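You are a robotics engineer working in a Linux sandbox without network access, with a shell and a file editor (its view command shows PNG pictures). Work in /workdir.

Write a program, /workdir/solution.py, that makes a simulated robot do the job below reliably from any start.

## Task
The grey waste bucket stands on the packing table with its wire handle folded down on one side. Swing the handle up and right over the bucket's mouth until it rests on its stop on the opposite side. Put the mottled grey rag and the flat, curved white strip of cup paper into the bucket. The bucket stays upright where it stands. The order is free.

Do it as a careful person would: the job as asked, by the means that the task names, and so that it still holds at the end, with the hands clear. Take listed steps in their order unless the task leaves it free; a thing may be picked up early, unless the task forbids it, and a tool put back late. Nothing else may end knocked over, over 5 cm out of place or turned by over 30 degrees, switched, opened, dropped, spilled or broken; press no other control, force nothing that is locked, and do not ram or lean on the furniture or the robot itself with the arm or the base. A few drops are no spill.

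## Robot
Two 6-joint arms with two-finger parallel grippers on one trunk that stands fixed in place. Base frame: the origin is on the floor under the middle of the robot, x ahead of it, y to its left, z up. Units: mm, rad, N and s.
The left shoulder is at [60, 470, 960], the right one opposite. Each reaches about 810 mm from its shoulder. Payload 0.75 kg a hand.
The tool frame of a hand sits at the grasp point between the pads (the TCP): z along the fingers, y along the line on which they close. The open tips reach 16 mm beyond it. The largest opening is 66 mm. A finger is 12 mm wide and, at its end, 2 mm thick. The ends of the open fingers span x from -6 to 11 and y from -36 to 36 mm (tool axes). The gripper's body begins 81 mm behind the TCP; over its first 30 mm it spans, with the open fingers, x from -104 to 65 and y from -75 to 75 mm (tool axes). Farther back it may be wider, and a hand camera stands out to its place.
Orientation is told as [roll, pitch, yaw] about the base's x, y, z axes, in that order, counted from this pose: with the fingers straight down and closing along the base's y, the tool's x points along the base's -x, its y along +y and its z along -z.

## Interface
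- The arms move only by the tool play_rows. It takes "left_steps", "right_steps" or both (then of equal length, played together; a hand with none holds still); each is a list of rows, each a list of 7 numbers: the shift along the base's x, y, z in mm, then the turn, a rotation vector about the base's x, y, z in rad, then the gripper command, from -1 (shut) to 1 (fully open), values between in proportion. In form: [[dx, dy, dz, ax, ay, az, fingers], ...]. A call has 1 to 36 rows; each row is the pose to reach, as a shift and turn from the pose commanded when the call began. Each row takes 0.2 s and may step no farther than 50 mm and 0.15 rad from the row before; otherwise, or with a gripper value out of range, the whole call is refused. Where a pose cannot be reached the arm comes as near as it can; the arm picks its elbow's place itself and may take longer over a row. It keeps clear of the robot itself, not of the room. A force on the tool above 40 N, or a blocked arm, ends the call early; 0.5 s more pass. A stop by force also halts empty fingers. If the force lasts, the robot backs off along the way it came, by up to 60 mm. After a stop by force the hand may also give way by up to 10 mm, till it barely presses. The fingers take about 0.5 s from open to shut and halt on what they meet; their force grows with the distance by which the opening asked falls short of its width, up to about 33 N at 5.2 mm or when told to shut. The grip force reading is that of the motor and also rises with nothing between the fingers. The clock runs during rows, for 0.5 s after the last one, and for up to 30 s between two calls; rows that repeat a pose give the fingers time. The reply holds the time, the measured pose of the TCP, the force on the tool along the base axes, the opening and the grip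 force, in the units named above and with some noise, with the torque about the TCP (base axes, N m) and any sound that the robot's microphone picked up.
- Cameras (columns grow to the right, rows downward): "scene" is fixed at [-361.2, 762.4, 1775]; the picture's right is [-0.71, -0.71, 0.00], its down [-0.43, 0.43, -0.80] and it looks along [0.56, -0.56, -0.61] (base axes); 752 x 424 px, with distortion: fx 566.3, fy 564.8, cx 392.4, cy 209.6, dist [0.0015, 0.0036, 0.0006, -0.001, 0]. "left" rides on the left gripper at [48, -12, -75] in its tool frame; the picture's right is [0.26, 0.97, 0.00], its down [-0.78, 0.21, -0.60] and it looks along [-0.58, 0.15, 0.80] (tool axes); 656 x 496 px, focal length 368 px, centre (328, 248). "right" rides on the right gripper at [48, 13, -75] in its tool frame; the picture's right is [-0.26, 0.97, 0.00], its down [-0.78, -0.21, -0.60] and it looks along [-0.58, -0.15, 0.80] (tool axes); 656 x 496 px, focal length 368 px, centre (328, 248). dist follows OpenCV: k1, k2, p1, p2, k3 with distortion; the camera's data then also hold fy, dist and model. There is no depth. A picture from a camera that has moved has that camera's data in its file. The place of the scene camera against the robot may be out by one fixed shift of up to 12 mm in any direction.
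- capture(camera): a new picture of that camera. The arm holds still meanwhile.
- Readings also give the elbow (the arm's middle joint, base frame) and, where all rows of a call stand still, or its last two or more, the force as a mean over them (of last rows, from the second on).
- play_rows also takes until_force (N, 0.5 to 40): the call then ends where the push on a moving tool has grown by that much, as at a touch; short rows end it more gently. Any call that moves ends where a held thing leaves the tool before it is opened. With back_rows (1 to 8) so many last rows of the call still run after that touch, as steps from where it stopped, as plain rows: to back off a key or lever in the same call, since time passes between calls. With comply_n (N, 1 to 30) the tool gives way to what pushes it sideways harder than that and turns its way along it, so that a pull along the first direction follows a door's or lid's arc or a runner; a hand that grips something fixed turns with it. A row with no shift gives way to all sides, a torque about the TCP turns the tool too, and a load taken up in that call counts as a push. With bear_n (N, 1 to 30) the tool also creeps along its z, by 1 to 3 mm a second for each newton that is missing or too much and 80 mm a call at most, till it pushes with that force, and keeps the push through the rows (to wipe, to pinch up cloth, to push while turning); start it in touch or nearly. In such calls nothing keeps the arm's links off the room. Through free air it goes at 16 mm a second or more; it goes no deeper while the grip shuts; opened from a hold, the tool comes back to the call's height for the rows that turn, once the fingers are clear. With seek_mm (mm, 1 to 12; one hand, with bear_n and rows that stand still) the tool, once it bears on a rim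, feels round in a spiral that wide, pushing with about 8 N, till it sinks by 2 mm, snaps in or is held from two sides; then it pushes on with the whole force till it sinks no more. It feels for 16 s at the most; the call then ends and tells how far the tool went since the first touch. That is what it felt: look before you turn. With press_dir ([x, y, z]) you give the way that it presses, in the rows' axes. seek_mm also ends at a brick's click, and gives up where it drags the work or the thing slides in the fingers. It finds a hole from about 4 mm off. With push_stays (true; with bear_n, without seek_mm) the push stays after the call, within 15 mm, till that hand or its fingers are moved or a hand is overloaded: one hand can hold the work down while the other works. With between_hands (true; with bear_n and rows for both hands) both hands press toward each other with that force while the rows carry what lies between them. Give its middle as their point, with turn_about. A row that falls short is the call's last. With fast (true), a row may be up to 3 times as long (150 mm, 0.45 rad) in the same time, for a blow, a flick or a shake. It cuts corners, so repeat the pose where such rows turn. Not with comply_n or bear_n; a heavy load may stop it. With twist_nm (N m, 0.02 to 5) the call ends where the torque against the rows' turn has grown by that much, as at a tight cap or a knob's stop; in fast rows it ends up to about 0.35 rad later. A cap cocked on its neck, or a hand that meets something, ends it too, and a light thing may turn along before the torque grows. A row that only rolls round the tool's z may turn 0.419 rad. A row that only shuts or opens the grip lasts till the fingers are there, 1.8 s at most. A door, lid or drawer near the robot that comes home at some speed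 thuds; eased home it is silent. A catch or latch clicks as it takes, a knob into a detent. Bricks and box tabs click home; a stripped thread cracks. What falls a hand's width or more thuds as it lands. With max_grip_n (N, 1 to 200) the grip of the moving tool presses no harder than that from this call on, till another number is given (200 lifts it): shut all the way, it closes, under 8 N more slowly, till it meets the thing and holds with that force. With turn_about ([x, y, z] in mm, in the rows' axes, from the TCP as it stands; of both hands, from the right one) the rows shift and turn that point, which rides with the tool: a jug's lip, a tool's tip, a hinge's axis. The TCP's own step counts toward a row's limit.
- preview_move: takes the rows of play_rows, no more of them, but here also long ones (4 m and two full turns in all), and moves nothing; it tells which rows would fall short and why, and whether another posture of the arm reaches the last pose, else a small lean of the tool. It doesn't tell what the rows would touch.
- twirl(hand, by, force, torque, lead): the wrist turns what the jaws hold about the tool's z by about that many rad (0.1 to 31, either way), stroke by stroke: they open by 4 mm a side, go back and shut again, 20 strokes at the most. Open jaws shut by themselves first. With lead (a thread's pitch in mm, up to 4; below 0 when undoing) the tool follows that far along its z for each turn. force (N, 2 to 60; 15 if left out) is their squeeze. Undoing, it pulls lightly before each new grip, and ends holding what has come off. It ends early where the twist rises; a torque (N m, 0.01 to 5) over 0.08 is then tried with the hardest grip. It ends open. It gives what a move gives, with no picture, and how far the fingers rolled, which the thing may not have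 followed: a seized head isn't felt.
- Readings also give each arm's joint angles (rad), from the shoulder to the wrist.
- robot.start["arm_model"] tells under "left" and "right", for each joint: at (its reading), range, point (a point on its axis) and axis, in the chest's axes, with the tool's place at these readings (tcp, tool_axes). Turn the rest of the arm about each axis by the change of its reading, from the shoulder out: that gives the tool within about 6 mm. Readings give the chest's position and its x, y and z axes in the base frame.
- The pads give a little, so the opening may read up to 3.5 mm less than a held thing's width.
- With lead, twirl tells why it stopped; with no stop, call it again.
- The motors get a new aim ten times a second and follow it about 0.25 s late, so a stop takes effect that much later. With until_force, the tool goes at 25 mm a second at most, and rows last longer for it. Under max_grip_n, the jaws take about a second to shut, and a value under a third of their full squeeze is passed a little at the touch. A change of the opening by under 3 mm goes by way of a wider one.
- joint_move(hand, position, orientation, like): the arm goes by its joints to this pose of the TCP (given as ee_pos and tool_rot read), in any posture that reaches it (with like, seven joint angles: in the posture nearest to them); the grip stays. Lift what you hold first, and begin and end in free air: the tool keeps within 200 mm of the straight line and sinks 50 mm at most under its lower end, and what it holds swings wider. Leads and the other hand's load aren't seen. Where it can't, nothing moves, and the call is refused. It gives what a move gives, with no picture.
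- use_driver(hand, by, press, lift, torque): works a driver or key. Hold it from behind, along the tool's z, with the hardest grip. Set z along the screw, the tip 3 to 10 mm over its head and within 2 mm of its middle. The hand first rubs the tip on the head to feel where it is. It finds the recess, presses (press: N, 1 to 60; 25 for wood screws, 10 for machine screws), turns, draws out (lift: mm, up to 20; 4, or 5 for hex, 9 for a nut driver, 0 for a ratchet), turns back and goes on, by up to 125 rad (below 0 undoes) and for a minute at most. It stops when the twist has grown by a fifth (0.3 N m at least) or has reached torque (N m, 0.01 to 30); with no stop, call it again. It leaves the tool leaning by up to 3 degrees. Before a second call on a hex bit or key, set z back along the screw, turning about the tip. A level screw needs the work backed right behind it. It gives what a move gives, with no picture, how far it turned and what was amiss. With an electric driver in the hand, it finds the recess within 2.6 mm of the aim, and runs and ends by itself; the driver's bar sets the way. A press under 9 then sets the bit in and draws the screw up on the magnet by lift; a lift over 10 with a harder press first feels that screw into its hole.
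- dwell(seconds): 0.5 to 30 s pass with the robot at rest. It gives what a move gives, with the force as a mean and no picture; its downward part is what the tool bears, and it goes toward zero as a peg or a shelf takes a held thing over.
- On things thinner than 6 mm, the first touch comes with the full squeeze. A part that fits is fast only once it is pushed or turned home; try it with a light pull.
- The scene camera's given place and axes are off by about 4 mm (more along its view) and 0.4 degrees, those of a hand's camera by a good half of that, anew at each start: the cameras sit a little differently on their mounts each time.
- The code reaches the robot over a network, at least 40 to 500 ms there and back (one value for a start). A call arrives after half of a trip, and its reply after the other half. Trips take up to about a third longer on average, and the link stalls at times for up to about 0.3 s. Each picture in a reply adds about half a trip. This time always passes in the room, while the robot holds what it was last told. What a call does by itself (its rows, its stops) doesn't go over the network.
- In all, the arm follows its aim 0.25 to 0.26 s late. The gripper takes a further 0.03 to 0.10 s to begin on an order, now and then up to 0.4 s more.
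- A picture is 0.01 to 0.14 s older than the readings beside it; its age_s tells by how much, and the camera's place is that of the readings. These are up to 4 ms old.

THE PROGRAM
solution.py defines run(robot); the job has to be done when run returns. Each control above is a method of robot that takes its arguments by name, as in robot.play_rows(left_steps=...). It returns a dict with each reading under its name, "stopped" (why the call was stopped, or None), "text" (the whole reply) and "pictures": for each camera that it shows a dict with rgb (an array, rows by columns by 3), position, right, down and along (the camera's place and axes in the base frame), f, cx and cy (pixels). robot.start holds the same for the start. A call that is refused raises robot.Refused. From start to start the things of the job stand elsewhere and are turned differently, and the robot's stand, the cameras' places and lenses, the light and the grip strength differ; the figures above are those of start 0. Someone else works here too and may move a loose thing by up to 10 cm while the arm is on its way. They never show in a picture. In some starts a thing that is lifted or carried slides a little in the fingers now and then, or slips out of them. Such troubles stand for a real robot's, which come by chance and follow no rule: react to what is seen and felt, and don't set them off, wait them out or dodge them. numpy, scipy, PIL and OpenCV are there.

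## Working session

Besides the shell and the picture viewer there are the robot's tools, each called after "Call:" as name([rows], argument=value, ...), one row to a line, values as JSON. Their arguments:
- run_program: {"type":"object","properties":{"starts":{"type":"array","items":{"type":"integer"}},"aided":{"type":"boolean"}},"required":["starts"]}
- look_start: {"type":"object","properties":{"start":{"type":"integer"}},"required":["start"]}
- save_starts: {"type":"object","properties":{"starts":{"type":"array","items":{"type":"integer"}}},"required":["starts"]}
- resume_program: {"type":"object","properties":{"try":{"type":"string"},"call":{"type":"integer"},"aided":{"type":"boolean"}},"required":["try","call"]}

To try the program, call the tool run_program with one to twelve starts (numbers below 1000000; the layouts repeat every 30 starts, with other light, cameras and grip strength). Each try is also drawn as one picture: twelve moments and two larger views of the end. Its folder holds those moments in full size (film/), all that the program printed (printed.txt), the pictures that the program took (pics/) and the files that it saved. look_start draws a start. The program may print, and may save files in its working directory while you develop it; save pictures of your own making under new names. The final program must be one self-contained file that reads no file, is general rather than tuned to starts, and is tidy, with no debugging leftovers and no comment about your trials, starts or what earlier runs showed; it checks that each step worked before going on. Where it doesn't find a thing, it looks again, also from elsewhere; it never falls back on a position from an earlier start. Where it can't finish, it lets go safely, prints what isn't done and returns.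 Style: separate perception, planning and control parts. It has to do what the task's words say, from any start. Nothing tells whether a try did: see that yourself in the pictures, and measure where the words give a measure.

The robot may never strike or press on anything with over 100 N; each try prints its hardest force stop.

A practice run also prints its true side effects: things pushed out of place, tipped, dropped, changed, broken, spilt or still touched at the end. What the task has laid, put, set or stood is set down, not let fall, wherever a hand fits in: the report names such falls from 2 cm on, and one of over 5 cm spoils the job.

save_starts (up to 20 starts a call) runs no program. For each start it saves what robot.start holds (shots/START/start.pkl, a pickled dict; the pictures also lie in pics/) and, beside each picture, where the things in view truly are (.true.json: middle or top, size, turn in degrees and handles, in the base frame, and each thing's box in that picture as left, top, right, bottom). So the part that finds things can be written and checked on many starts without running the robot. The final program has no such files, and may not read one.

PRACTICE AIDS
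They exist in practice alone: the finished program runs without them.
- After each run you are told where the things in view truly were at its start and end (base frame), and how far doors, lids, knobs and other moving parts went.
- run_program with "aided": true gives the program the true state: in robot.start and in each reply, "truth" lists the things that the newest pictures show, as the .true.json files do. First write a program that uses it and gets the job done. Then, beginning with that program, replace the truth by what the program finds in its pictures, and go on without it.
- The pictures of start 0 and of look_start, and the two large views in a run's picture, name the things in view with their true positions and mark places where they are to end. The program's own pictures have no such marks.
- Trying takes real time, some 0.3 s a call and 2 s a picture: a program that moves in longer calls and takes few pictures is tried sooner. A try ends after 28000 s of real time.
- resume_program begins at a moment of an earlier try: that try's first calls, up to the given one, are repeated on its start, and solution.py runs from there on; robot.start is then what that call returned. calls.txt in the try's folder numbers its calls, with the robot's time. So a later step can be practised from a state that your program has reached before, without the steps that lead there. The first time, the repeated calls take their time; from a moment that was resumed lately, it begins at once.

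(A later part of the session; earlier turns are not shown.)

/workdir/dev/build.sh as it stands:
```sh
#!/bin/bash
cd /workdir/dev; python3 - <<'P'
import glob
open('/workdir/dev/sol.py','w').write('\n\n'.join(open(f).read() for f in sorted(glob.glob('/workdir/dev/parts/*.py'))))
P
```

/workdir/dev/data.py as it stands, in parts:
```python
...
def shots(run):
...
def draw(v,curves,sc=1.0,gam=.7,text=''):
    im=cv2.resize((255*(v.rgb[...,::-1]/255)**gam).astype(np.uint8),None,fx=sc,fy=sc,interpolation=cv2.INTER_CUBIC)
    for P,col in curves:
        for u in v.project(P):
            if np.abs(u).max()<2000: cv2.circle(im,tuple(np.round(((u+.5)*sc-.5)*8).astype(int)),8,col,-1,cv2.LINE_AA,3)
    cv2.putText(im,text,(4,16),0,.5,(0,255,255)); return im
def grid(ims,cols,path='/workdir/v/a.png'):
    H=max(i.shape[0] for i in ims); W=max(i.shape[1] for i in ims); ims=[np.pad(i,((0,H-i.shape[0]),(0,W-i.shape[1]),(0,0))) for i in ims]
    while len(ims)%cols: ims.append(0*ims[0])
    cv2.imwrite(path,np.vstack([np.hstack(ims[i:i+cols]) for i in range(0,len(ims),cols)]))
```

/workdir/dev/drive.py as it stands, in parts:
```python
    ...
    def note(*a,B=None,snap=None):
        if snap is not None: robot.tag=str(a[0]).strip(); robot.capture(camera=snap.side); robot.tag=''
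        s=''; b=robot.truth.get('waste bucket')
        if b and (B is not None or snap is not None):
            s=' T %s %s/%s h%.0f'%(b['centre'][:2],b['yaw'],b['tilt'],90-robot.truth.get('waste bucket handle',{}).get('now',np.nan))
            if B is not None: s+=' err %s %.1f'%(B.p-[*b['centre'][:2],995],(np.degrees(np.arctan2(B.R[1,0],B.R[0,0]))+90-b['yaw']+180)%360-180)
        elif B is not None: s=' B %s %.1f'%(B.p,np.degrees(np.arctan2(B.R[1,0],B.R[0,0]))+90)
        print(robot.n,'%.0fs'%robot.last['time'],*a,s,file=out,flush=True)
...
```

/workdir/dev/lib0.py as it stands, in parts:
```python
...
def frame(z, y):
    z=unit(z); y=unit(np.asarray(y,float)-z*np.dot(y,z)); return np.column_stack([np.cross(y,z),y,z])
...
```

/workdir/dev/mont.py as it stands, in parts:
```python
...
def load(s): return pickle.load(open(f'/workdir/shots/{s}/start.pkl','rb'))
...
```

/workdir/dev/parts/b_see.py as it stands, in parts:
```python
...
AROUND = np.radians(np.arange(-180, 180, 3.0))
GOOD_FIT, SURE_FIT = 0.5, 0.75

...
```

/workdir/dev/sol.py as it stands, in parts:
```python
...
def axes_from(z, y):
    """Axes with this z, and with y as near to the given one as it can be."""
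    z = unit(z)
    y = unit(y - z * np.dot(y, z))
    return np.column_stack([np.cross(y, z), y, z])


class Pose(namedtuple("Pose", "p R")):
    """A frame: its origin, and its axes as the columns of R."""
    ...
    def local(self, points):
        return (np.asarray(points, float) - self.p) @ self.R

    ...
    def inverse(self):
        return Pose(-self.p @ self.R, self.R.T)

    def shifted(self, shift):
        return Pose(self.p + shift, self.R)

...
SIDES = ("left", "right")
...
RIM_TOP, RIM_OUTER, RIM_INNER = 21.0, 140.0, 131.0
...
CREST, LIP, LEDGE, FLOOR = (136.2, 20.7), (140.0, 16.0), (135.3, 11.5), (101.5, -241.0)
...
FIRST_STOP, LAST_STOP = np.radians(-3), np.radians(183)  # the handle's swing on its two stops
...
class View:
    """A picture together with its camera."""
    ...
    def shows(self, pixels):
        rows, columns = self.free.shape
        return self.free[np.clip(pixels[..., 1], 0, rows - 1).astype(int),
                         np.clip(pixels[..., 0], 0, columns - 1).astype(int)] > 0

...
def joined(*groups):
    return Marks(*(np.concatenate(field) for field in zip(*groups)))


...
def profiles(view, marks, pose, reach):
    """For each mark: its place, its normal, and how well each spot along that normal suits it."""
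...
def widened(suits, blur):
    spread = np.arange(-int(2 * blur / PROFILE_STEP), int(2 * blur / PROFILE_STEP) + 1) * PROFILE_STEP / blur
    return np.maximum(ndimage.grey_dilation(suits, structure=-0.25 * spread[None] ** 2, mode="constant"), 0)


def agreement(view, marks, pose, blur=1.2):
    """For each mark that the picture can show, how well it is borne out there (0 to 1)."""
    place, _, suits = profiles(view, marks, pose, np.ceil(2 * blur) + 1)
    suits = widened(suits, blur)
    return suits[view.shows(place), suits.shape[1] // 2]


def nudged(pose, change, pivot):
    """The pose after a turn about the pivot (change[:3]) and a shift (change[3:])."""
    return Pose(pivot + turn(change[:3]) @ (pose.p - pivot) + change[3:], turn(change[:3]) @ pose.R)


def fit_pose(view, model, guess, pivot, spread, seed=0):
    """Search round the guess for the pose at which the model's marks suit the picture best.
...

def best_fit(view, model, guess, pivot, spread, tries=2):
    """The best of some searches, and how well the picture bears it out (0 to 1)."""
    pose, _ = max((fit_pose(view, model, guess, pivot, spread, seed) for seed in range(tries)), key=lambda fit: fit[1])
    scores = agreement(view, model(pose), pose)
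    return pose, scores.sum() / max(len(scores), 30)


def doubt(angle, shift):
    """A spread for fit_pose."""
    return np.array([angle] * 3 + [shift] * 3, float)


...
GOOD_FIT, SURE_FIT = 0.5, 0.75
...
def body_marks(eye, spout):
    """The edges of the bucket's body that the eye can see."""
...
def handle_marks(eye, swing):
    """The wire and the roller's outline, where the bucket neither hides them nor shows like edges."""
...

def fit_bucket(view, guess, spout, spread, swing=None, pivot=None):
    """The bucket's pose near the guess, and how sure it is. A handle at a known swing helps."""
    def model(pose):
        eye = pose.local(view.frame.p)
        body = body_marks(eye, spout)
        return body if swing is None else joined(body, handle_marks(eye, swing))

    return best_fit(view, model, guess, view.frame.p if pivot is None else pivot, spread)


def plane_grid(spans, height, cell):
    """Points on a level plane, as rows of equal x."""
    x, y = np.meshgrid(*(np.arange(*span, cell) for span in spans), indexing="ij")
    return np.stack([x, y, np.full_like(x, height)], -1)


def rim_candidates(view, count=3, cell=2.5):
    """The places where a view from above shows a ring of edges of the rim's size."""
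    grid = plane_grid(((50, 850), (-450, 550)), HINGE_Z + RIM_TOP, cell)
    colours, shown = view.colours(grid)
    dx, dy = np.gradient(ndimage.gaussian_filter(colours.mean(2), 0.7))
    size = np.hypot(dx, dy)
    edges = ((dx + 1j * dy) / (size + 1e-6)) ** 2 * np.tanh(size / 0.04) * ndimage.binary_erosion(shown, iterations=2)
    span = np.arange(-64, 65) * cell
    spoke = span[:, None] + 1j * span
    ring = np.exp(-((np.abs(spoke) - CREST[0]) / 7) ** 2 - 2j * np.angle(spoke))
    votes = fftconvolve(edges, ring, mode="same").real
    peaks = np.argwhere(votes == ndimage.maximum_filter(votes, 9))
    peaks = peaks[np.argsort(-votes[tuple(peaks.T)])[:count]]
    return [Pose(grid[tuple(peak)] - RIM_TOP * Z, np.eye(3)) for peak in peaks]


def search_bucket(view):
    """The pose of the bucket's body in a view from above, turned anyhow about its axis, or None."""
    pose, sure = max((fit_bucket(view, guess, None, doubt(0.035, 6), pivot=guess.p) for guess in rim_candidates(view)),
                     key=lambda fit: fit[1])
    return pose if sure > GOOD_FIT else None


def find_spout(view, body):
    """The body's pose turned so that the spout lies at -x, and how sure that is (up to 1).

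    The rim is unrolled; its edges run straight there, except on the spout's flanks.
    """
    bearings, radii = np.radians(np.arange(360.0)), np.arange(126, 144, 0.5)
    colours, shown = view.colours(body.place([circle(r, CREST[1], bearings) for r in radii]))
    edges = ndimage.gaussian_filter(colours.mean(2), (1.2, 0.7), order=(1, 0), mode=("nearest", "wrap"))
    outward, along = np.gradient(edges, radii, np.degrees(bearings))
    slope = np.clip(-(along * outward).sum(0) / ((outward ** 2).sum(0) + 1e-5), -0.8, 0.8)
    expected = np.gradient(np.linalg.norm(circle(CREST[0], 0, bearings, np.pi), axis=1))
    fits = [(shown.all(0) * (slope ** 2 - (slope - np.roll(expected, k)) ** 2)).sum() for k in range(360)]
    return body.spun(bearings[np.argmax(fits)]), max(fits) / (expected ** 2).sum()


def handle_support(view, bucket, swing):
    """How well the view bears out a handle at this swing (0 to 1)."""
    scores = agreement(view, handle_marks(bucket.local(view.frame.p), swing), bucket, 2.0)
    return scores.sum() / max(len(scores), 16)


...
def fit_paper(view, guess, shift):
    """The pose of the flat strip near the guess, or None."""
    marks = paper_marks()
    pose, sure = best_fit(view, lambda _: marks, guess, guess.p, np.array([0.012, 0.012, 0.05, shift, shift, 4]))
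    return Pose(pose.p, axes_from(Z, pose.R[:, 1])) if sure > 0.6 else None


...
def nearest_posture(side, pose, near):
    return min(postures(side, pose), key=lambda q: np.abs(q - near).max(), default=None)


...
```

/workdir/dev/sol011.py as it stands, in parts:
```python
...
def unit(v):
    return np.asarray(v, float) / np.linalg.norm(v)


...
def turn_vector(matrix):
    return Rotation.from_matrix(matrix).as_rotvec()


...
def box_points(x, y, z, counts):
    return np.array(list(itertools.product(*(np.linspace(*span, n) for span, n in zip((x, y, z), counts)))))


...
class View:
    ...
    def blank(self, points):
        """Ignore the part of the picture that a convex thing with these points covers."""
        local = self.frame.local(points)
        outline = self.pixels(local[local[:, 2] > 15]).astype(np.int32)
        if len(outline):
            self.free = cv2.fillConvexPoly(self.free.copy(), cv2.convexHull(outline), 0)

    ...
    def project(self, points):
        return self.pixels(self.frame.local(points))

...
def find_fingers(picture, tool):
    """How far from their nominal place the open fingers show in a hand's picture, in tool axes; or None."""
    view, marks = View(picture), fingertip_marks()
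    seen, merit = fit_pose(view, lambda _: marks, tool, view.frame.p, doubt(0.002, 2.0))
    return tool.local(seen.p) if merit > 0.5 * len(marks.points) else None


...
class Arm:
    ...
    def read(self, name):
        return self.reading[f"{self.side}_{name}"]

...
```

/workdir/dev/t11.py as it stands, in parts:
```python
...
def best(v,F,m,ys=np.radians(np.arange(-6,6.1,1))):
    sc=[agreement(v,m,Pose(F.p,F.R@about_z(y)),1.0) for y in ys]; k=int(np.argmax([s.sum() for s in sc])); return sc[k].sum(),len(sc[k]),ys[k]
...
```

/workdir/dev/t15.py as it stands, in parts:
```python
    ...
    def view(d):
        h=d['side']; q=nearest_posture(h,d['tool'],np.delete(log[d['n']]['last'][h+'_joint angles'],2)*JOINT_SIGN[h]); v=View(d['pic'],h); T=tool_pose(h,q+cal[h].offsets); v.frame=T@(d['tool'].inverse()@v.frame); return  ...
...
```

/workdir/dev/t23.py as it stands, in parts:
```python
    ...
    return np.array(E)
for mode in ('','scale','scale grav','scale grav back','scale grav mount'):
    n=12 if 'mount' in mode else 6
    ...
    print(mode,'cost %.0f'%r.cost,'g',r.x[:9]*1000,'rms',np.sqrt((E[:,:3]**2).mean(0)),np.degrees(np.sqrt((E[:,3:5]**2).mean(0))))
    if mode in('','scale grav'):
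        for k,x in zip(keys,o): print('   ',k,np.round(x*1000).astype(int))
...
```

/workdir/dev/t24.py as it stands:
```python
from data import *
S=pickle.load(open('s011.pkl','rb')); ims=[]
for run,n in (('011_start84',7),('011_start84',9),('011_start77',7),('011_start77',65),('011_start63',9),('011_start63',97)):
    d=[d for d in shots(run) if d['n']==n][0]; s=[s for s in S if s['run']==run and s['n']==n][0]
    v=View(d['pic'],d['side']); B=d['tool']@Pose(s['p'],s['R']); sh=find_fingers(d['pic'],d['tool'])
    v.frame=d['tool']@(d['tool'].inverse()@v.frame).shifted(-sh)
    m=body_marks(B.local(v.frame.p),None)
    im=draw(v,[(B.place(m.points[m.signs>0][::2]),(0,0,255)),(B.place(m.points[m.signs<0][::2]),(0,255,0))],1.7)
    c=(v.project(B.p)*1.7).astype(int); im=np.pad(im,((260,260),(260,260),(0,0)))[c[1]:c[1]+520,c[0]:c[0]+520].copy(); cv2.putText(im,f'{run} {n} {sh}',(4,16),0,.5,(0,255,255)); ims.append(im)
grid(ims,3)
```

View /workdir/v/a.png

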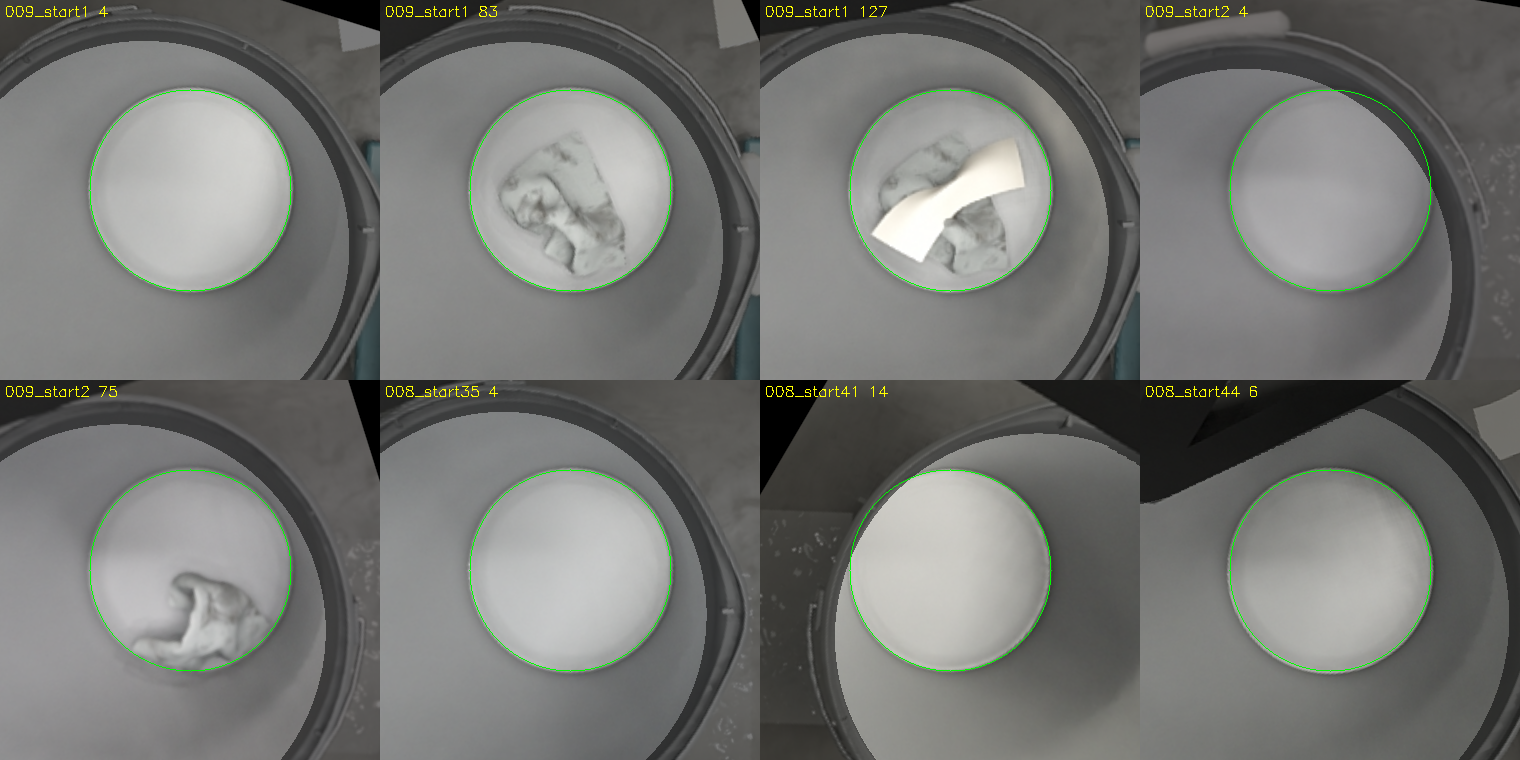

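```bash
cd /workdir/dev && python3 - <<'E'
s=open('t24.py').read()
s=s.replace("sh=find_fingers(d['pic'],d['tool'])","F=[find_fingers(e['pic'],e['tool']) for e in shots(run) if e['side']==d['side'] and e['n']<=n and not e['tag']]; print(run,n,F); sh=np.median([f for f in F if f is not None][:7] or [np.zeros(3)],axis=0)")
open('t24.py','w').write(s)
E
python3 t24.py 2>&1 | cut -c1-250
```

```text
011_start84 7 [array([ 0.9, -0.4, -0.7])]
011_start84 9 [array([ 0.9, -0.4, -0.7]), None]
011_start77 7 [array([-1.5,  0.1,  1.1])]
011_start77 65 [array([-4.2, -0.4,  4.6]), array([-4.4, -0.8,  4.5]), array([-4. , -0.1,  4. ]), array([-4.1,  0. ,  4.5]), array([-4.7, -0.3,  4.6]), array([-4. , -0.2,  4.4]), array([-3.9, -0.6,  3.7]), None, None, None, None]
011_start63 9 [array([-2.7, -2.4,  4.2]), None]
011_start63 97 [array([-2.7, -2.4,  4.2]), None, array([-2.4, -1.6,  4.3]), array([-4.1, -0.8,  3.5]), array([-4. , -0.7,  4. ]), array([-3.9, -0.3,  3.4]), array([-0.7,  0.8, -0.9])]
```

View /workdir/v/a.png

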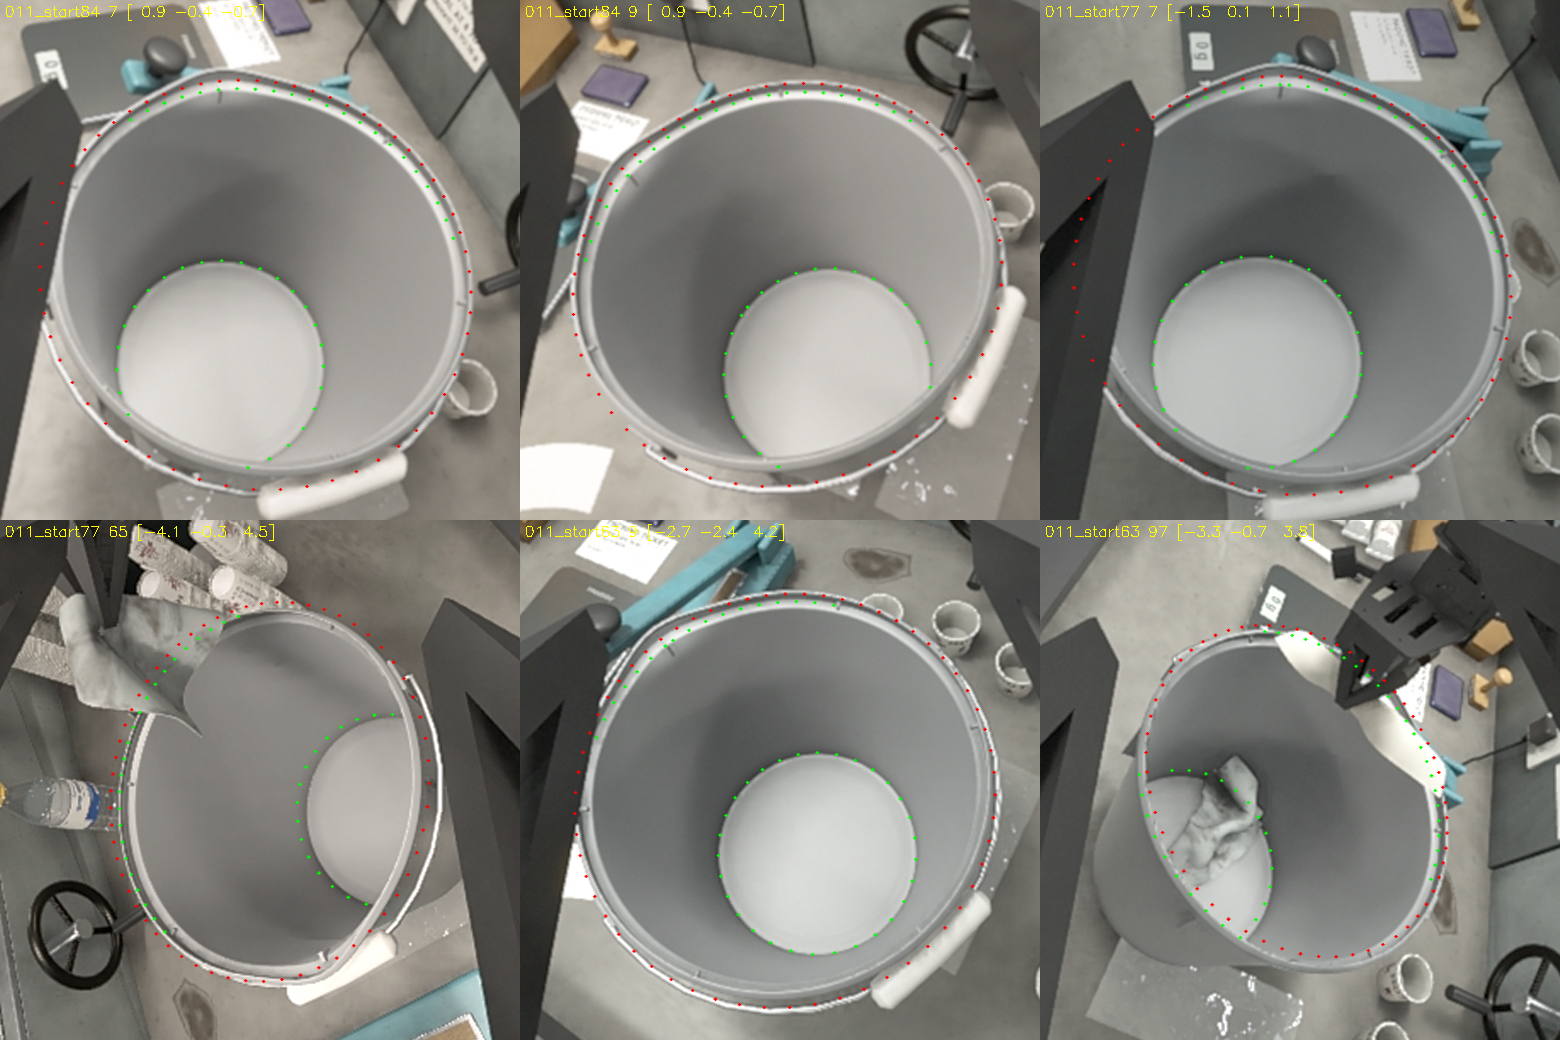

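```bash
cd /workdir/dev && python3 - <<'E'
p='parts/b_see.py'; s=open(p).read()
a=s.index('def fit_bucket('); b=s.index('def plane_grid(')
s=s[:a]+'''def fit_bucket(view, guess, spout, spread, pivot, swings=(FIRST_STOP, LAST_STOP)):
    """The bucket's pose near the guess, and how well the picture bears its body out (0 to 1).

    The handle is looked for at these swings, lest its bright wire be taken for the rim.
    """
    def body(pose):
        return body_marks(pose.local(view.frame.p), spout)

    def model(pose):
        return joined(body(pose), *(handle_marks(pose.local(view.frame.p), swing) for swing in swings))

    found = best_fit(view, model, guess, pivot, spread)
    return found, support(view, body(found), found)


'''+s[b:]
a=s.index('def best_fit('); b=s.index('def doubt(')
s=s[:a]+'''def best_fit(view, model, guess, pivot, spread):
    return max((fit_pose(view, model, guess, pivot, spread, seed) for seed in range(3)), key=lambda fit: fit[1])[0]


'''+s[b:]
a=s.index('def agreement('); b=s.index('def nudged(')
s=s[:a]+'''def support(view, marks, pose, blur=1.2, least=30):
    """How well the picture bears out the marks that it can show (0 to 1); fewer than least count for less."""
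    place, _, suits = profiles(view, marks, pose, np.ceil(2 * blur) + 1)
    scores = widened(suits, blur)[view.shows(place), suits.shape[1] // 2]
    return scores.sum() / max(len(scores), least)


'''+s[b:]
a=s.index('def rim_candidates('); b=s.index('def find_spout(')
t=s[a:b]
t=t.replace("return [Pose(grid[tuple(peak)] - RIM_TOP * Z, np.eye(3)) for peak in peaks]","return [grid[tuple(peak)] - RIM_TOP * Z for peak in peaks]")
t=t[:t.index('def search_bucket(')]+'''def search_bucket(view, axes):
    """The pose of the bucket's body in a view from above, or None. Its turn about its axis is taken from axes."""
    pose, sure = max((fit_bucket(view, Pose(spot, axes), None, doubt(0.035, 6), spot) for spot in rim_candidates(view)),
                     key=lambda fit: fit[1])
    note('   search %.2f' % sure)
    return pose if sure > GOOD_FIT else None


'''
s=s[:a]+t+s[b:]
s=s.replace('''    scores = agreement(view, handle_marks(bucket.local(view.frame.p), swing), bucket, 2.0)
    return scores.sum() / max(len(scores), 16)''','''    return support(view, handle_marks(bucket.local(view.frame.p), swing), bucket, 2.0, 16)''')
s=s.replace('''    pose, sure = best_fit(view, lambda _: marks, guess, guess.p, np.array([0.012, 0.012, 0.05, shift, shift, 4]))
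    return Pose(pose.p, axes_from(Z, pose.R[:, 1])) if sure > 0.6 else None''','''    pose = best_fit(view, lambda _: marks, guess, guess.p, np.array([0.012, 0.012, 0.05, shift, shift, 4]))
    return Pose(pose.p, axes_from(Z, pose.R[:, 1])) if support(view, marks, pose) > 0.6 else None''')
open(p,'w').write(s)
E
./build.sh; cat > t25.py <<'E'
from data import *
import sol,time
from multiprocessing import Pool
sol.note=lambda *a,**k:None
S=pickle.load(open('s011.pkl','rb'))
def go(run):
    D={d['n']:d for d in shots(run)}; out=[]; F={s:[] for s in SIDES}
    for d in D.values():
        if not d['tag'] and len(F[d['side']])<7:
            f=find_fingers(d['pic'],d['tool'])
            if f is not None: F[d['side']].append(f)
    for s in S:
        if s['run']!=run: continue
        d=D[s['n']]; v=View(d['pic'],d['side']); v.frame=d['tool']@(d['tool'].inverse()@v.frame).shifted(-np.median(F[d['side']],axis=0))
        old=d['tool']@Pose(s['p'],s['R']); t0=time.time(); su=0
        if 'find_b' in s['who']:
            B=search_bucket(v,np.eye(3)); B,su=find_spout(v,B); B,sure=fit_bucket(v,B,np.pi,doubt(.02,3),B.p)
        elif 'note_b' in s['who']:
            B=search_bucket(v,d['B'].R); sure=support(v,body_marks(B.local(v.frame.p),None),B)
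        else: B,sure=fit_bucket(v,old,np.pi,doubt(.02,6),d['tool'].p)
        seen=d['tool'].inverse()@B
        out.append(dict(s,p=seen.p,R=seen.R,q=nearest_posture(d['side'],d['tool'],s['q']),sure=sure,su=su,t=time.time()-t0,h=(handle_support(v,B,FIRST_STOP),handle_support(v,B,LAST_STOP))))
    return out
with Pool(2) as p: R=p.map(go,sorted({s['run'] for s in S}))
pickle.dump(sum(R,[]),open('s011b.pkl','wb'))
for r in R: print(' '.join('%.2f'%d['sure'] for d in r),'| spout',' '.join('%.2f'%d['su'] for d in r[:4]),'| t %.1f'%max(d['t'] for d in r),'\n    h',' '.join('%.2f/%.2f'%d['h'] for d in r))
E
OMP_NUM_THREADS=1 python3 t25.py; sed -i "s/for mode in ('','scale','scale grav','scale grav back','scale grav mount')/for mode in ('','scale','scale grav')/; s/if mode in('','scale grav')/if mode in('scale',)/" t23.py; python3 t23.py s011b.pkl
```

```text
multiprocessing.pool.RemoteTraceback: 
"""
Traceback (most recent call last):
  File "/workdir/dev/t25.py", line 19, in go
    B=search_bucket(v,d['B'].R); sure=support(v,body_marks(B.local(v.frame.p),None),B)
                                                           ^^^^^^^
AttributeError: 'NoneType' object has no attribute 'local'
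"""

The above exception was the direct cause of the following exception:

Traceback (most recent call last):
  File "/workdir/dev/t25.py", line 24, in <module>
    with Pool(2) as p: R=p.map(go,sorted({s['run'] for s in S}))
                         ~~~~~^^^^^^^^^^^^^^^^^^^^^^^^^^^^^^^^^^
AttributeError: 'NoneType' object has no attribute 'local'
Traceback (most recent call last):
  File "/workdir/dev/t23.py", line 3, in <module>
    S=sum((pickle.load(open(f,'rb')) for f in sys.argv[1:]),[])
  File "/workdir/dev/t23.py", line 3, in <genexpr>
    S=sum((pickle.load(open(f,'rb')) for f in sys.argv[1:]),[])
                       ~~~~^^^^^^^^
FileNotFoundError: [Errno 2] No such file or directory: 's011b.pkl'
```

```bash
cd /workdir/dev && python3 - <<'E'
s=open('t25.py').read()
s=s.replace("S=pickle","sol.GOOD_FIT=0\nS=pickle",1)
s=s.replace("            B=search_bucket(v,d['B'].R);","""            if 'watch' in s['who']:
                c=D[s['n']-1]['tool']; v.blank(c.place(HAND)); v.blank(c.p+box_points((-40,40),(-40,40),(-140 if d['side']=='left' else -70,0),(2,2,2)))
            B=search_bucket(v,d['B'].R);""")
open('t25.py','w').write(s)
E
OMP_NUM_THREADS=1 python3 t25.py;  python3 t23.py s011b.pkl
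```

```text
0.76 0.76 0.73 0.75 0.84 0.81 0.66 0.70 0.79 0.85 0.84 0.82 0.62 0.67 0.56 0.69 | spout 0.73 0.68 0.81 0.72 | t 1.4 
    h 0.81/0.15 0.76/0.09 0.87/0.06 0.78/0.00 0.85/0.00 0.90/0.00 0.91/0.00 0.92/0.00 0.00/0.78 0.05/0.15 0.06/0.12 0.00/0.72 0.03/0.64 0.03/0.16 0.06/0.09 0.00/0.16
0.89 0.88 0.86 0.82 0.84 0.83 0.76 0.78 0.87 0.73 0.75 0.51 0.78 | spout 0.70 0.71 0.57 0.65 | t 1.4 
    h 0.21/0.33 0.00/0.20 0.03/0.06 0.05/0.02 0.75/0.06 0.87/0.03 0.92/0.00 0.84/0.00 0.00/0.86 0.00/0.94 0.13/0.72 0.01/0.00 0.15/0.73
0.76 0.83 0.74 0.62 0.86 0.78 0.74 0.77 0.89 0.74 0.75 0.58 0.84 | spout 0.00 0.70 0.64 0.85 | t 1.8 
    h 0.00/0.00 0.01/0.49 0.89/0.00 0.91/0.00 0.82/0.02 0.86/0.08 0.88/0.00 0.88/0.00 0.00/0.79 0.00/0.94 0.15/0.70 0.05/0.01 0.11/0.63
0.68 0.79 0.67 0.73 0.87 0.87 0.79 0.81 0.87 0.74 0.68 0.58 0.78 | spout 0.78 0.65 0.67 0.74 | t 1.5 
    h 0.83/0.16 0.44/0.12 0.83/0.00 0.00/0.00 0.86/0.00 0.96/0.09 0.93/0.03 0.90/0.00 0.00/0.81 0.09/0.94 0.00/0.00 0.02/0.00 0.02/0.69
 cost 115 g [0. 0. 0. 0. 0. 0. 0. 0. 0.] rms [2.1 2.4 2.2] [0.3 0.4]
scale cost 98 g [-8.4  0.  -0.  -0.   0.   0.   0.  -0.  -0. ] rms [2.  2.2 1.9] [0.3 0.3]
    ('011_start62', 'left') [ -5  -6   7   8 -17 -25]
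    ('011_start62', 'right') [ 16  11  -9 -52   4  17]
    ('011_start63', 'left') [-18  12 -19  55  20  44]
    ('011_start63', 'right') [-29  23 -25  51  19  13]
    ('011_start77', 'left') [-24  -2   3  44 -18  25]
    ('011_start77', 'right') [ -3  10 -11  -8  20 -42]
    ('011_start84', 'left') [ -9 -12  15   4 -37   5]
    ('011_start84', 'right') [ 17  16 -14 -40  -6  25]
    ('/handle_rest', 'left') [ 0.6  0.  -0.7] [ 0.1 -0. ] sd [1.4 1.3 2. ]
    ('/scoop_handl', 'left') [ 0.6 -0.5 -0.2] [0. 0.] sd [1.6 0.8 0.9]
    ('find_bucket', 'left') [-0.2 -0.   0.4] [-0.2  0. ] sd [1.6 1.6 1.4]
    ('find_bucket', 'right') [-1.7 -2.4 -1.2] [-0.3 -0.5] sd [2.1 3.3 1.5]
    ('seen_in_buck', 'left') [-1.1  0.4  1.3] [-0.2  0.2] sd [3.1 2.1 2.3]
    ('seen_in_buck', 'right') [ 0.5  0.5 -0.6] [0. 0.] sd [0.5 0.4 0.7]
    ('watch_bucket', 'left') [-0.2  0.5 -1.1] [0.2 0.1] sd [1.2 2.  2.5]
    ('watch_bucket', 'right') [ 1.5  2.1 -1.2] [ 0. -0.] sd [1.5 2.8 2. ]
scale grav cost 95 g [-8.2  0.3 -1.8  1.2  3.8  0.   0.  -0.   0. ] rms [2.  2.2 1.9] [0.3 0.3]
```

```bash
cd /workdir/dev && cat > t24.py <<'E'
from data import *
import sys
S=pickle.load(open('s011b.pkl','rb')); ims=[]
for run,n in (('011_start63',2),('011_start63',7),('011_start63',9),('011_start84',9),('011_start84',74),('011_start63',97)):
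    d=[d for d in shots(run) if d['n']==n][0]; s=[s for s in S if s['run']==run and s['n']==n][0]
    v=View(d['pic'],d['side']); B=d['tool']@Pose(s['p'],s['R']); F=[find_fingers(e['pic'],e['tool']) for e in shots(run) if e['side']==d['side'] and not e['tag']]; sh=np.median([f for f in F if f is not None][:7],axis=0)
    v.frame=d['tool']@(d['tool'].inverse()@v.frame).shifted(-sh); eye=B.local(v.frame.p)
    m=body_marks(eye,np.pi); h=joined(handle_marks(eye,FIRST_STOP),handle_marks(eye,LAST_STOP))
    im=draw(v,[(B.place(m.points[m.signs>0][::2]),(0,0,255)),(B.place(m.points[m.signs<0][::2]),(0,255,0)),(B.place(h.points),(255,0,0))],1.7)
    c=(v.project(B.p)*1.7).astype(int); im=np.pad(im,((260,260),(260,260),(0,0)))[c[1]:c[1]+520,c[0]:c[0]+520].copy(); cv2.putText(im,f'{run} {n}',(4,16),0,.5,(0,255,255)); ims.append(im)
grid(ims,3)
E
python3 t24.py
```

```text
(no output)
```

View /workdir/v/a.png

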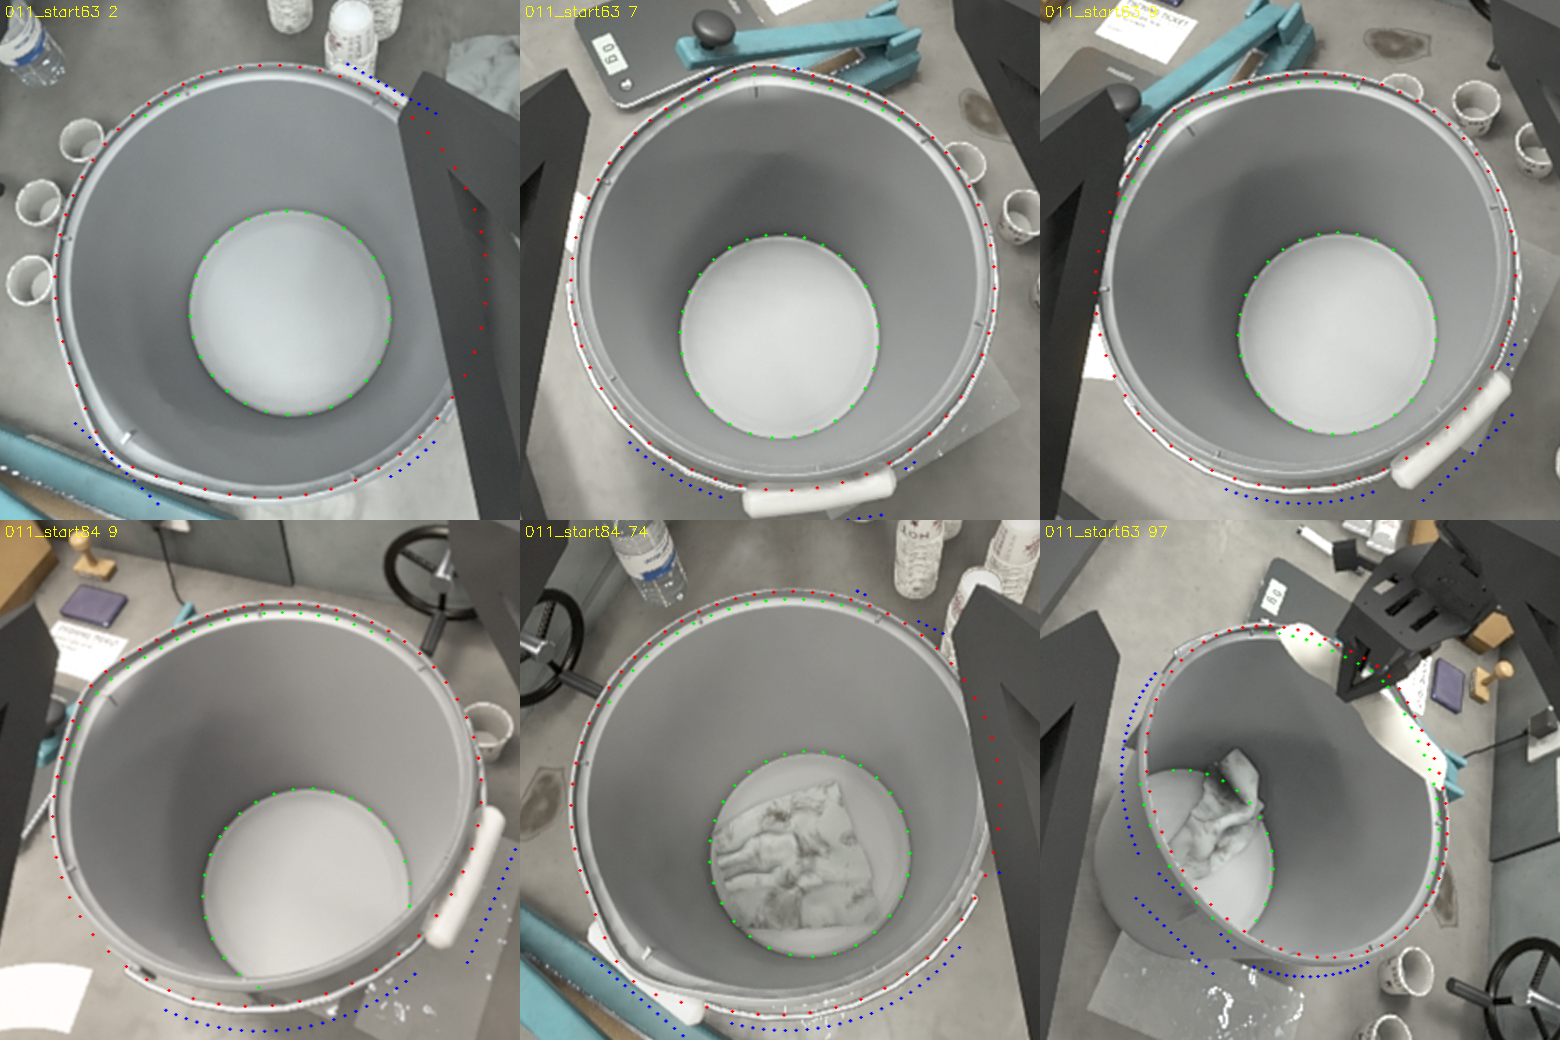

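```bash
cd /workdir/dev && cat > t26.py <<'E'
from data import *
S=pickle.load(open('s011b.pkl','rb')); ims=[]
for run,n in (('011_start63',7),('011_start63',9),('011_start84',9),('011_start84',74),('011_start77',7),('011_start62',7)):
    d=[d for d in shots(run) if d['n']==n][0]; s=[s for s in S if s['run']==run and s['n']==n][0]
    v=View(d['pic'],d['side']); B=d['tool']@Pose(s['p'],s['R']); F=[find_fingers(e['pic'],e['tool']) for e in shots(run) if e['side']==d['side'] and not e['tag']]; sh=np.median([f for f in F if f is not None][:7],axis=0)
    v.frame=d['tool']@(d['tool'].inverse()@v.frame).shifted(-sh)
    def model(p): e=p.local(v.frame.p); return joined(body_marks(e,np.pi),handle_marks(e,FIRST_STOP),handle_marks(e,LAST_STOP))
    ax=unit(np.cross(v.frame.p-B.p,Z)); o=f'{run} {n} '; best=None
    for a in (-.04,-.02,0,.02,.04,.06):
        G=nudged(B,np.r_[a*ax,0,0,0],B.place([0,0,FLOOR[1]])); P,m=fit_pose(v,model,G,G.p,doubt(.008,2))
        o+=' | %.2f: %.0f t%.1f'%(a,m,np.degrees(turn_vector(P.R@B.R.T)@ax))
        if best is None or m>best[0]: best=m,P
    print(o); B=best[1]; eye=B.local(v.frame.p)
    m=body_marks(eye,np.pi); h=joined(handle_marks(eye,FIRST_STOP),handle_marks(eye,LAST_STOP))
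    im=draw(v,[(B.place(m.points[m.signs>0][::2]),(0,0,255)),(B.place(m.points[m.signs<0][::2]),(0,255,0)),(B.place(h.points),(255,0,0))],1.7)
    c=(v.project(B.p)*1.7).astype(int); im=np.pad(im,((260,260),(260,260),(0,0)))[c[1]:c[1]+520,c[0]:c[0]+520].copy(); cv2.putText(im,f'{run} {n}',(4,16),0,.5,(0,255,255)); ims.append(im)
grid(ims,3)
E
python3 t26.py
```

```text
011_start63 7  | -0.04: 142 t-0.4 | -0.02: 164 t-0.0 | 0.00: 165 t-0.1 | 0.02: 161 t0.1 | 0.04: 164 t1.9 | 0.06: 150 t2.0
011_start63 9  | -0.04: 124 t-0.4 | -0.02: 151 t0.0 | 0.00: 155 t0.0 | 0.02: 148 t0.2 | 0.04: 151 t2.0 | 0.06: 136 t2.0
011_start84 9  | -0.04: 86 t-0.7 | -0.02: 133 t-0.2 | 0.00: 139 t-0.0 | 0.02: 132 t0.1 | 0.04: 150 t2.0 | 0.06: 148 t2.1
011_start84 74  | -0.04: 72 t-2.6 | -0.02: 108 t-0.2 | 0.00: 116 t0.0 | 0.02: 171 t1.8 | 0.04: 173 t2.0 | 0.06: 158 t2.0
011_start77 7  | -0.04: 136 t-1.9 | -0.02: 147 t-0.2 | 0.00: 154 t0.0 | 0.02: 146 t0.1 | 0.04: 127 t0.3 | 0.06: 94 t3.5
011_start62 7  | -0.04: 124 t-1.5 | -0.02: 149 t-0.2 | 0.00: 158 t0.0 | 0.02: 149 t0.2 | 0.04: 127 t1.4 | 0.06: 104 t2.0
```

View /workdir/v/a.png

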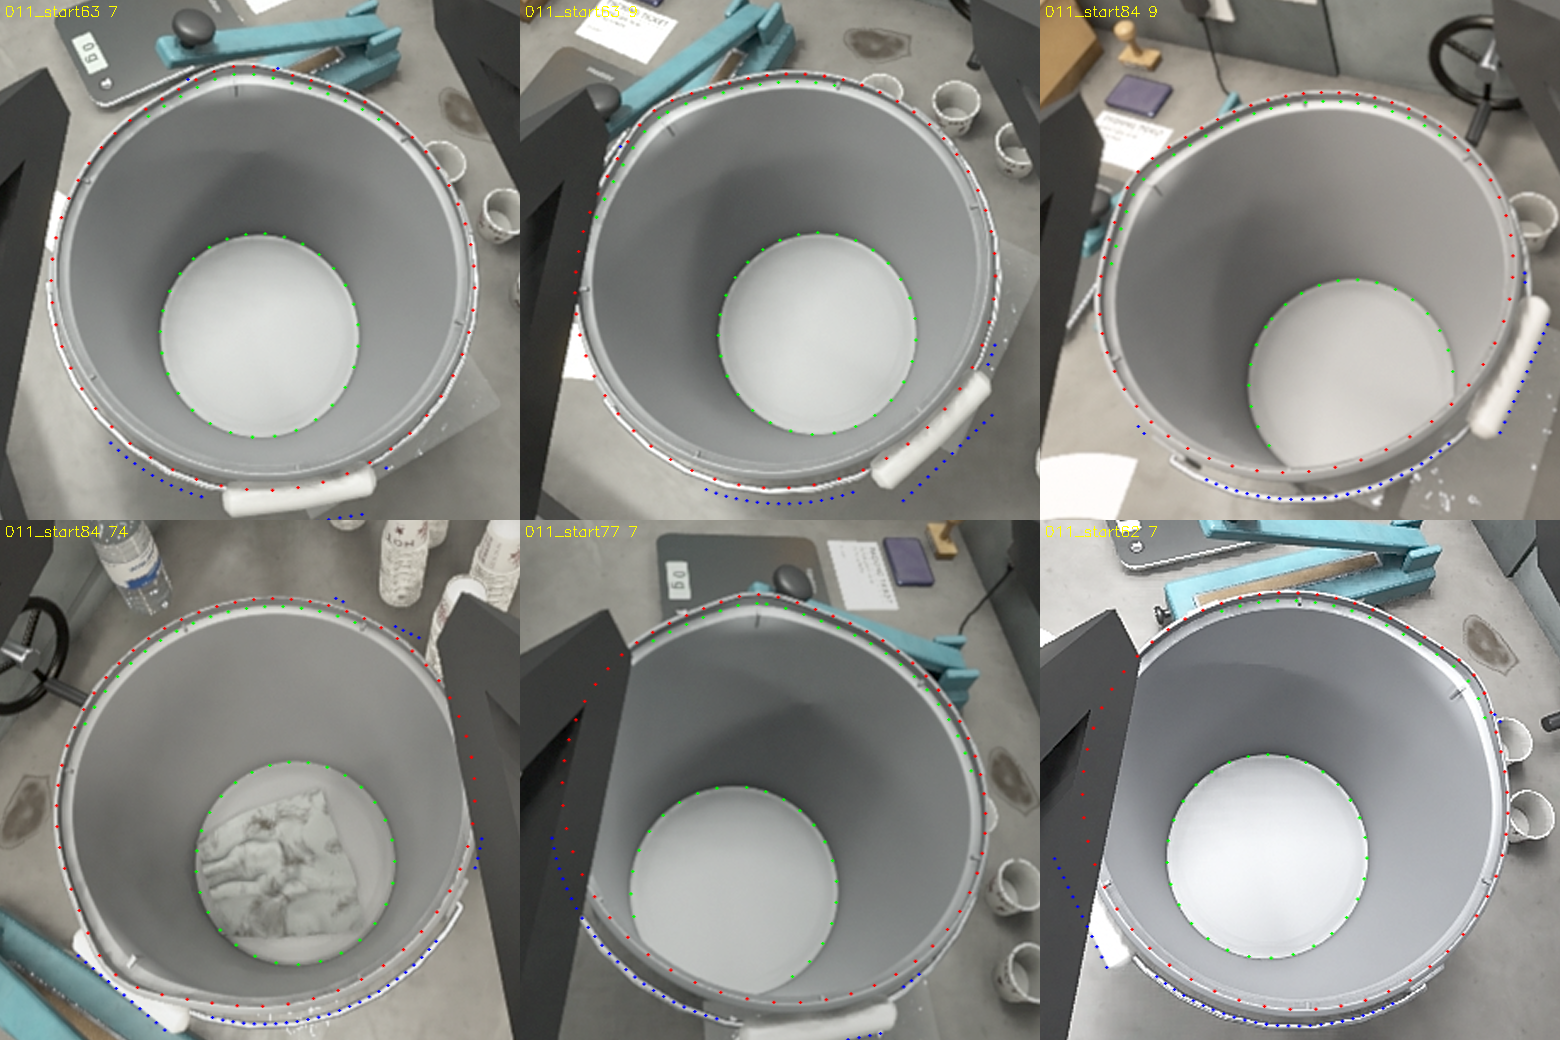

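```bash
cd /workdir/dev && python3 - <<'E'
p='parts/b_see.py'; s=open(p).read()
a=s.index('def fit_bucket('); b=s.index('def plane_grid(')
s=s[:a]+'''def bucket_model(view, spout, swings=(FIRST_STOP, LAST_STOP)):
    """The marks of the body and of a handle at each of these swings, as a function of the bucket's pose."""
    def model(pose):
        eye = pose.local(view.frame.p)
        return joined(body_marks(eye, spout), *(handle_marks(eye, swing) for swing in swings))

    return model


def fit_bucket(view, guess, spout, spread, pivot, swings=(FIRST_STOP, LAST_STOP)):
    """The bucket's pose near the guess, and how well the picture bears its body out (0 to 1)."""
    pose = best_fit(view, bucket_model(view, spout, swings), guess, pivot, spread)
    return pose, support(view, body_marks(pose.local(view.frame.p), spout), pose)


'''+s[b:]
a=s.index('def search_bucket('); b=s.index('def find_spout(')
s=s[:a]+'''def search_bucket(view, axes):
    """The pose of the bucket's body in a view from above, or None. Its turn about its axis is taken from axes."""
    pose, sure = max((fit_bucket(view, Pose(spot, axes), None, doubt(0.035, 6), spot) for spot in rim_candidates(view)),
                     key=lambda fit: fit[1])
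    note('   search %.2f' % sure)
    if sure < FAIR_FIT:
        return None
    # The bright wire on the near side can pass for the rim of a bucket that leans toward the eye.
    leaning_back = np.r_[0.035 * unit(np.cross(view.frame.p - pose.p, Z)), 0, 0, 0]
    outer, inner = (fit_pose(view, bucket_model(view, None), guess, guess.p, doubt(0.008, 2))
                    for guess in (pose, nudged(pose, leaning_back, pose.place(FLOOR[1] * Z))))
    note('   inner %.0f/%.0f %.1f' % (inner[1], outer[1], np.degrees(np.linalg.norm(turn_vector(inner[0].R @ outer[0].R.T)))))
    return inner[0] if inner[1] > 0.92 * outer[1] else outer[0]


'''+s[b:]
s=s.replace("GOOD_FIT, SURE_FIT = 0.5, 0.75","FAIR_FIT, GOOD_FIT, SURE_FIT = 0.4, 0.5, 0.72")
open(p,'w').write(s)
s=open('t25.py').read()
s=s.replace("sol.note=lambda *a,**k:None","N=[]; sol.note=lambda *a,**k:N.append(a[0].strip()[6:])").replace("B=search_bucket(v,np.eye(3));","B=search_bucket(v,np.eye(3) if s['n']==2 else d['B'].R);").replace("doubt(.02,3)","doubt(.008,2)").replace("    return out","    print(N[1::2])\n    return out")
open('t25.py','w').write(s)
E
./build.sh; OMP_NUM_THREADS=1 python3 t25.py;  python3 t23.py s011b.pkl
```

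```text
['114/125 1.3', '127/156 1.4', '130/151 0.4', '122/140 0.2', '123/147 0.2', '118/136 0.4', '67/84 0.3', '115/135 0.2']
['114/125 1.3', '127/156 1.4', '130/151 0.4', '122/140 0.2', '123/147 0.2', '118/136 0.4', '67/84 0.3', '115/135 0.2', '106/112 1.0', '122/141 0.3', '111/137 0.5', '117/138 0.4', '128/149 0.2', '121/145 0.4', '71/95 0.5', '122/144 0.4']
['129/151 0.3', '141/162 0.2', '111/137 1.0', '140/160 0.3', '108/152 1.2', '87/106 0.2', '115/132 1.2', '56/86 1.8', '111/140 1.6']
['129/151 0.3', '141/162 0.2', '111/137 1.0', '140/160 0.3', '108/152 1.2', '87/106 0.2', '115/132 1.2', '56/86 1.8', '111/140 1.6', '100/95 1.9', '143/155 1.0', '105/129 0.6', '117/136 0.3', '131/152 0.3', '157/121 1.8', '51/88 1.5', '115/150 1.1']
0.77 0.76 0.74 0.74 0.84 0.81 0.66 0.70 0.79 0.85 0.84 0.82 0.62 0.67 0.56 0.69 | spout 0.68 0.66 0.78 0.78 | t 1.6 
    h 0.79/0.14 0.75/0.12 0.85/0.05 0.78/0.00 0.85/0.00 0.90/0.00 0.91/0.00 0.92/0.00 0.00/0.78 0.04/0.10 0.06/0.12 0.00/0.72 0.03/0.64 0.05/0.15 0.06/0.11 0.00/0.17
0.89 0.88 0.76 0.70 0.84 0.83 0.76 0.78 0.87 0.74 0.75 0.51 0.78 | spout 0.71 0.71 0.66 0.71 | t 1.7 
    h 0.21/0.36 0.00/0.20 0.87/0.06 0.85/0.00 0.75/0.06 0.87/0.03 0.92/0.00 0.84/0.00 0.00/0.86 0.00/0.93 0.11/0.73 0.01/0.00 0.16/0.73
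0.77 0.83 0.73 0.63 0.86 0.78 0.74 0.77 0.89 0.75 0.76 0.58 0.84 | spout 0.00 0.70 0.68 0.85 | t 1.5 
    h 0.74/0.00 0.03/0.48 0.89/0.00 0.91/0.00 0.82/0.02 0.86/0.08 0.88/0.00 0.88/0.00 0.00/0.79 0.00/0.94 0.15/0.69 0.05/0.01 0.11/0.63
0.69 0.78 0.67 0.67 0.87 0.87 0.79 0.81 0.87 0.74 0.73 0.58 0.77 | spout 0.75 0.30 0.68 0.68 | t 1.6 
    h 0.83/0.15 0.43/0.14 0.83/0.00 0.86/0.00 0.86/0.00 0.96/0.09 0.93/0.03 0.90/0.00 0.00/0.81 0.04/0.93 0.06/0.73 0.02/0.00 0.03/0.70
 cost 58 g [0. 0. 0. 0. 0. 0. 0. 0. 0.] rms [1.4 1.6 1.8] [0.2 0.2]
scale cost 43 g [-7.8 -0.  -0.  -0.  -0.  -0.  -0.   0.   0. ] rms [1.2 1.4 1.3] [0.2 0.2]
    ('011_start62', 'left') [ -6  -6   8   8 -17 -25]
    ('011_start62', 'right') [ 15   9  -6 -52   2  18]
    ('011_start63', 'left') [-18  12 -19  55  20  44]
    ('011_start63', 'right') [-25  -5  -1  45  10  19]
    ('011_start77', 'left') [-25  -4   4  43 -18  27]
    ('011_start77', 'right') [ -3  10 -13  -8  22 -41]
    ('011_start84', 'left') [ -8 -16  17   2 -36   7]
    ('011_start84', 'right') [ 20  -2   4 -49 -13  32]
    ('/handle_rest', 'left') [ 0.5  0.  -0.4] [0.1 0. ] sd [1.3 1.2 2. ]
    ('/scoop_handl', 'left') [ 0.6 -0.4  0.1] [0.1 0. ] sd [1.5 0.8 1.1]
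    ('find_bucket', 'left') [-0.  -0.   0.2] [-0.1 -0. ] sd [1.1 1.5 0.5]
    ('find_bucket', 'right') [-0.4 -0.7 -0.4] [-0.1 -0.2] sd [1.  0.8 0.6]
    ('seen_in_buck', 'left') [-0.2 -0.3  0.6] [-0.1  0.1] sd [0.7 1.8 0.4]
    ('seen_in_buck', 'right') [ 0.5  0.5 -1.1] [-0.  -0.1] sd [0.2 0.4 0.1]
    ('watch_bucket', 'left') [-0.1 -0.2 -1. ] [0.  0.1] sd [1.1 2.2 2.2]
    ('watch_bucket', 'right') [-0.1  0.2 -0.3] [-0.1 -0. ] sd [1.  1.3 1.3]
scale grav cost 42 g [-7.4  0.2 -0.8  1.6  3.1  0.  -0.  -0.  -0. ] rms [1.2 1.3 1.3] [0.2 0.1]
```

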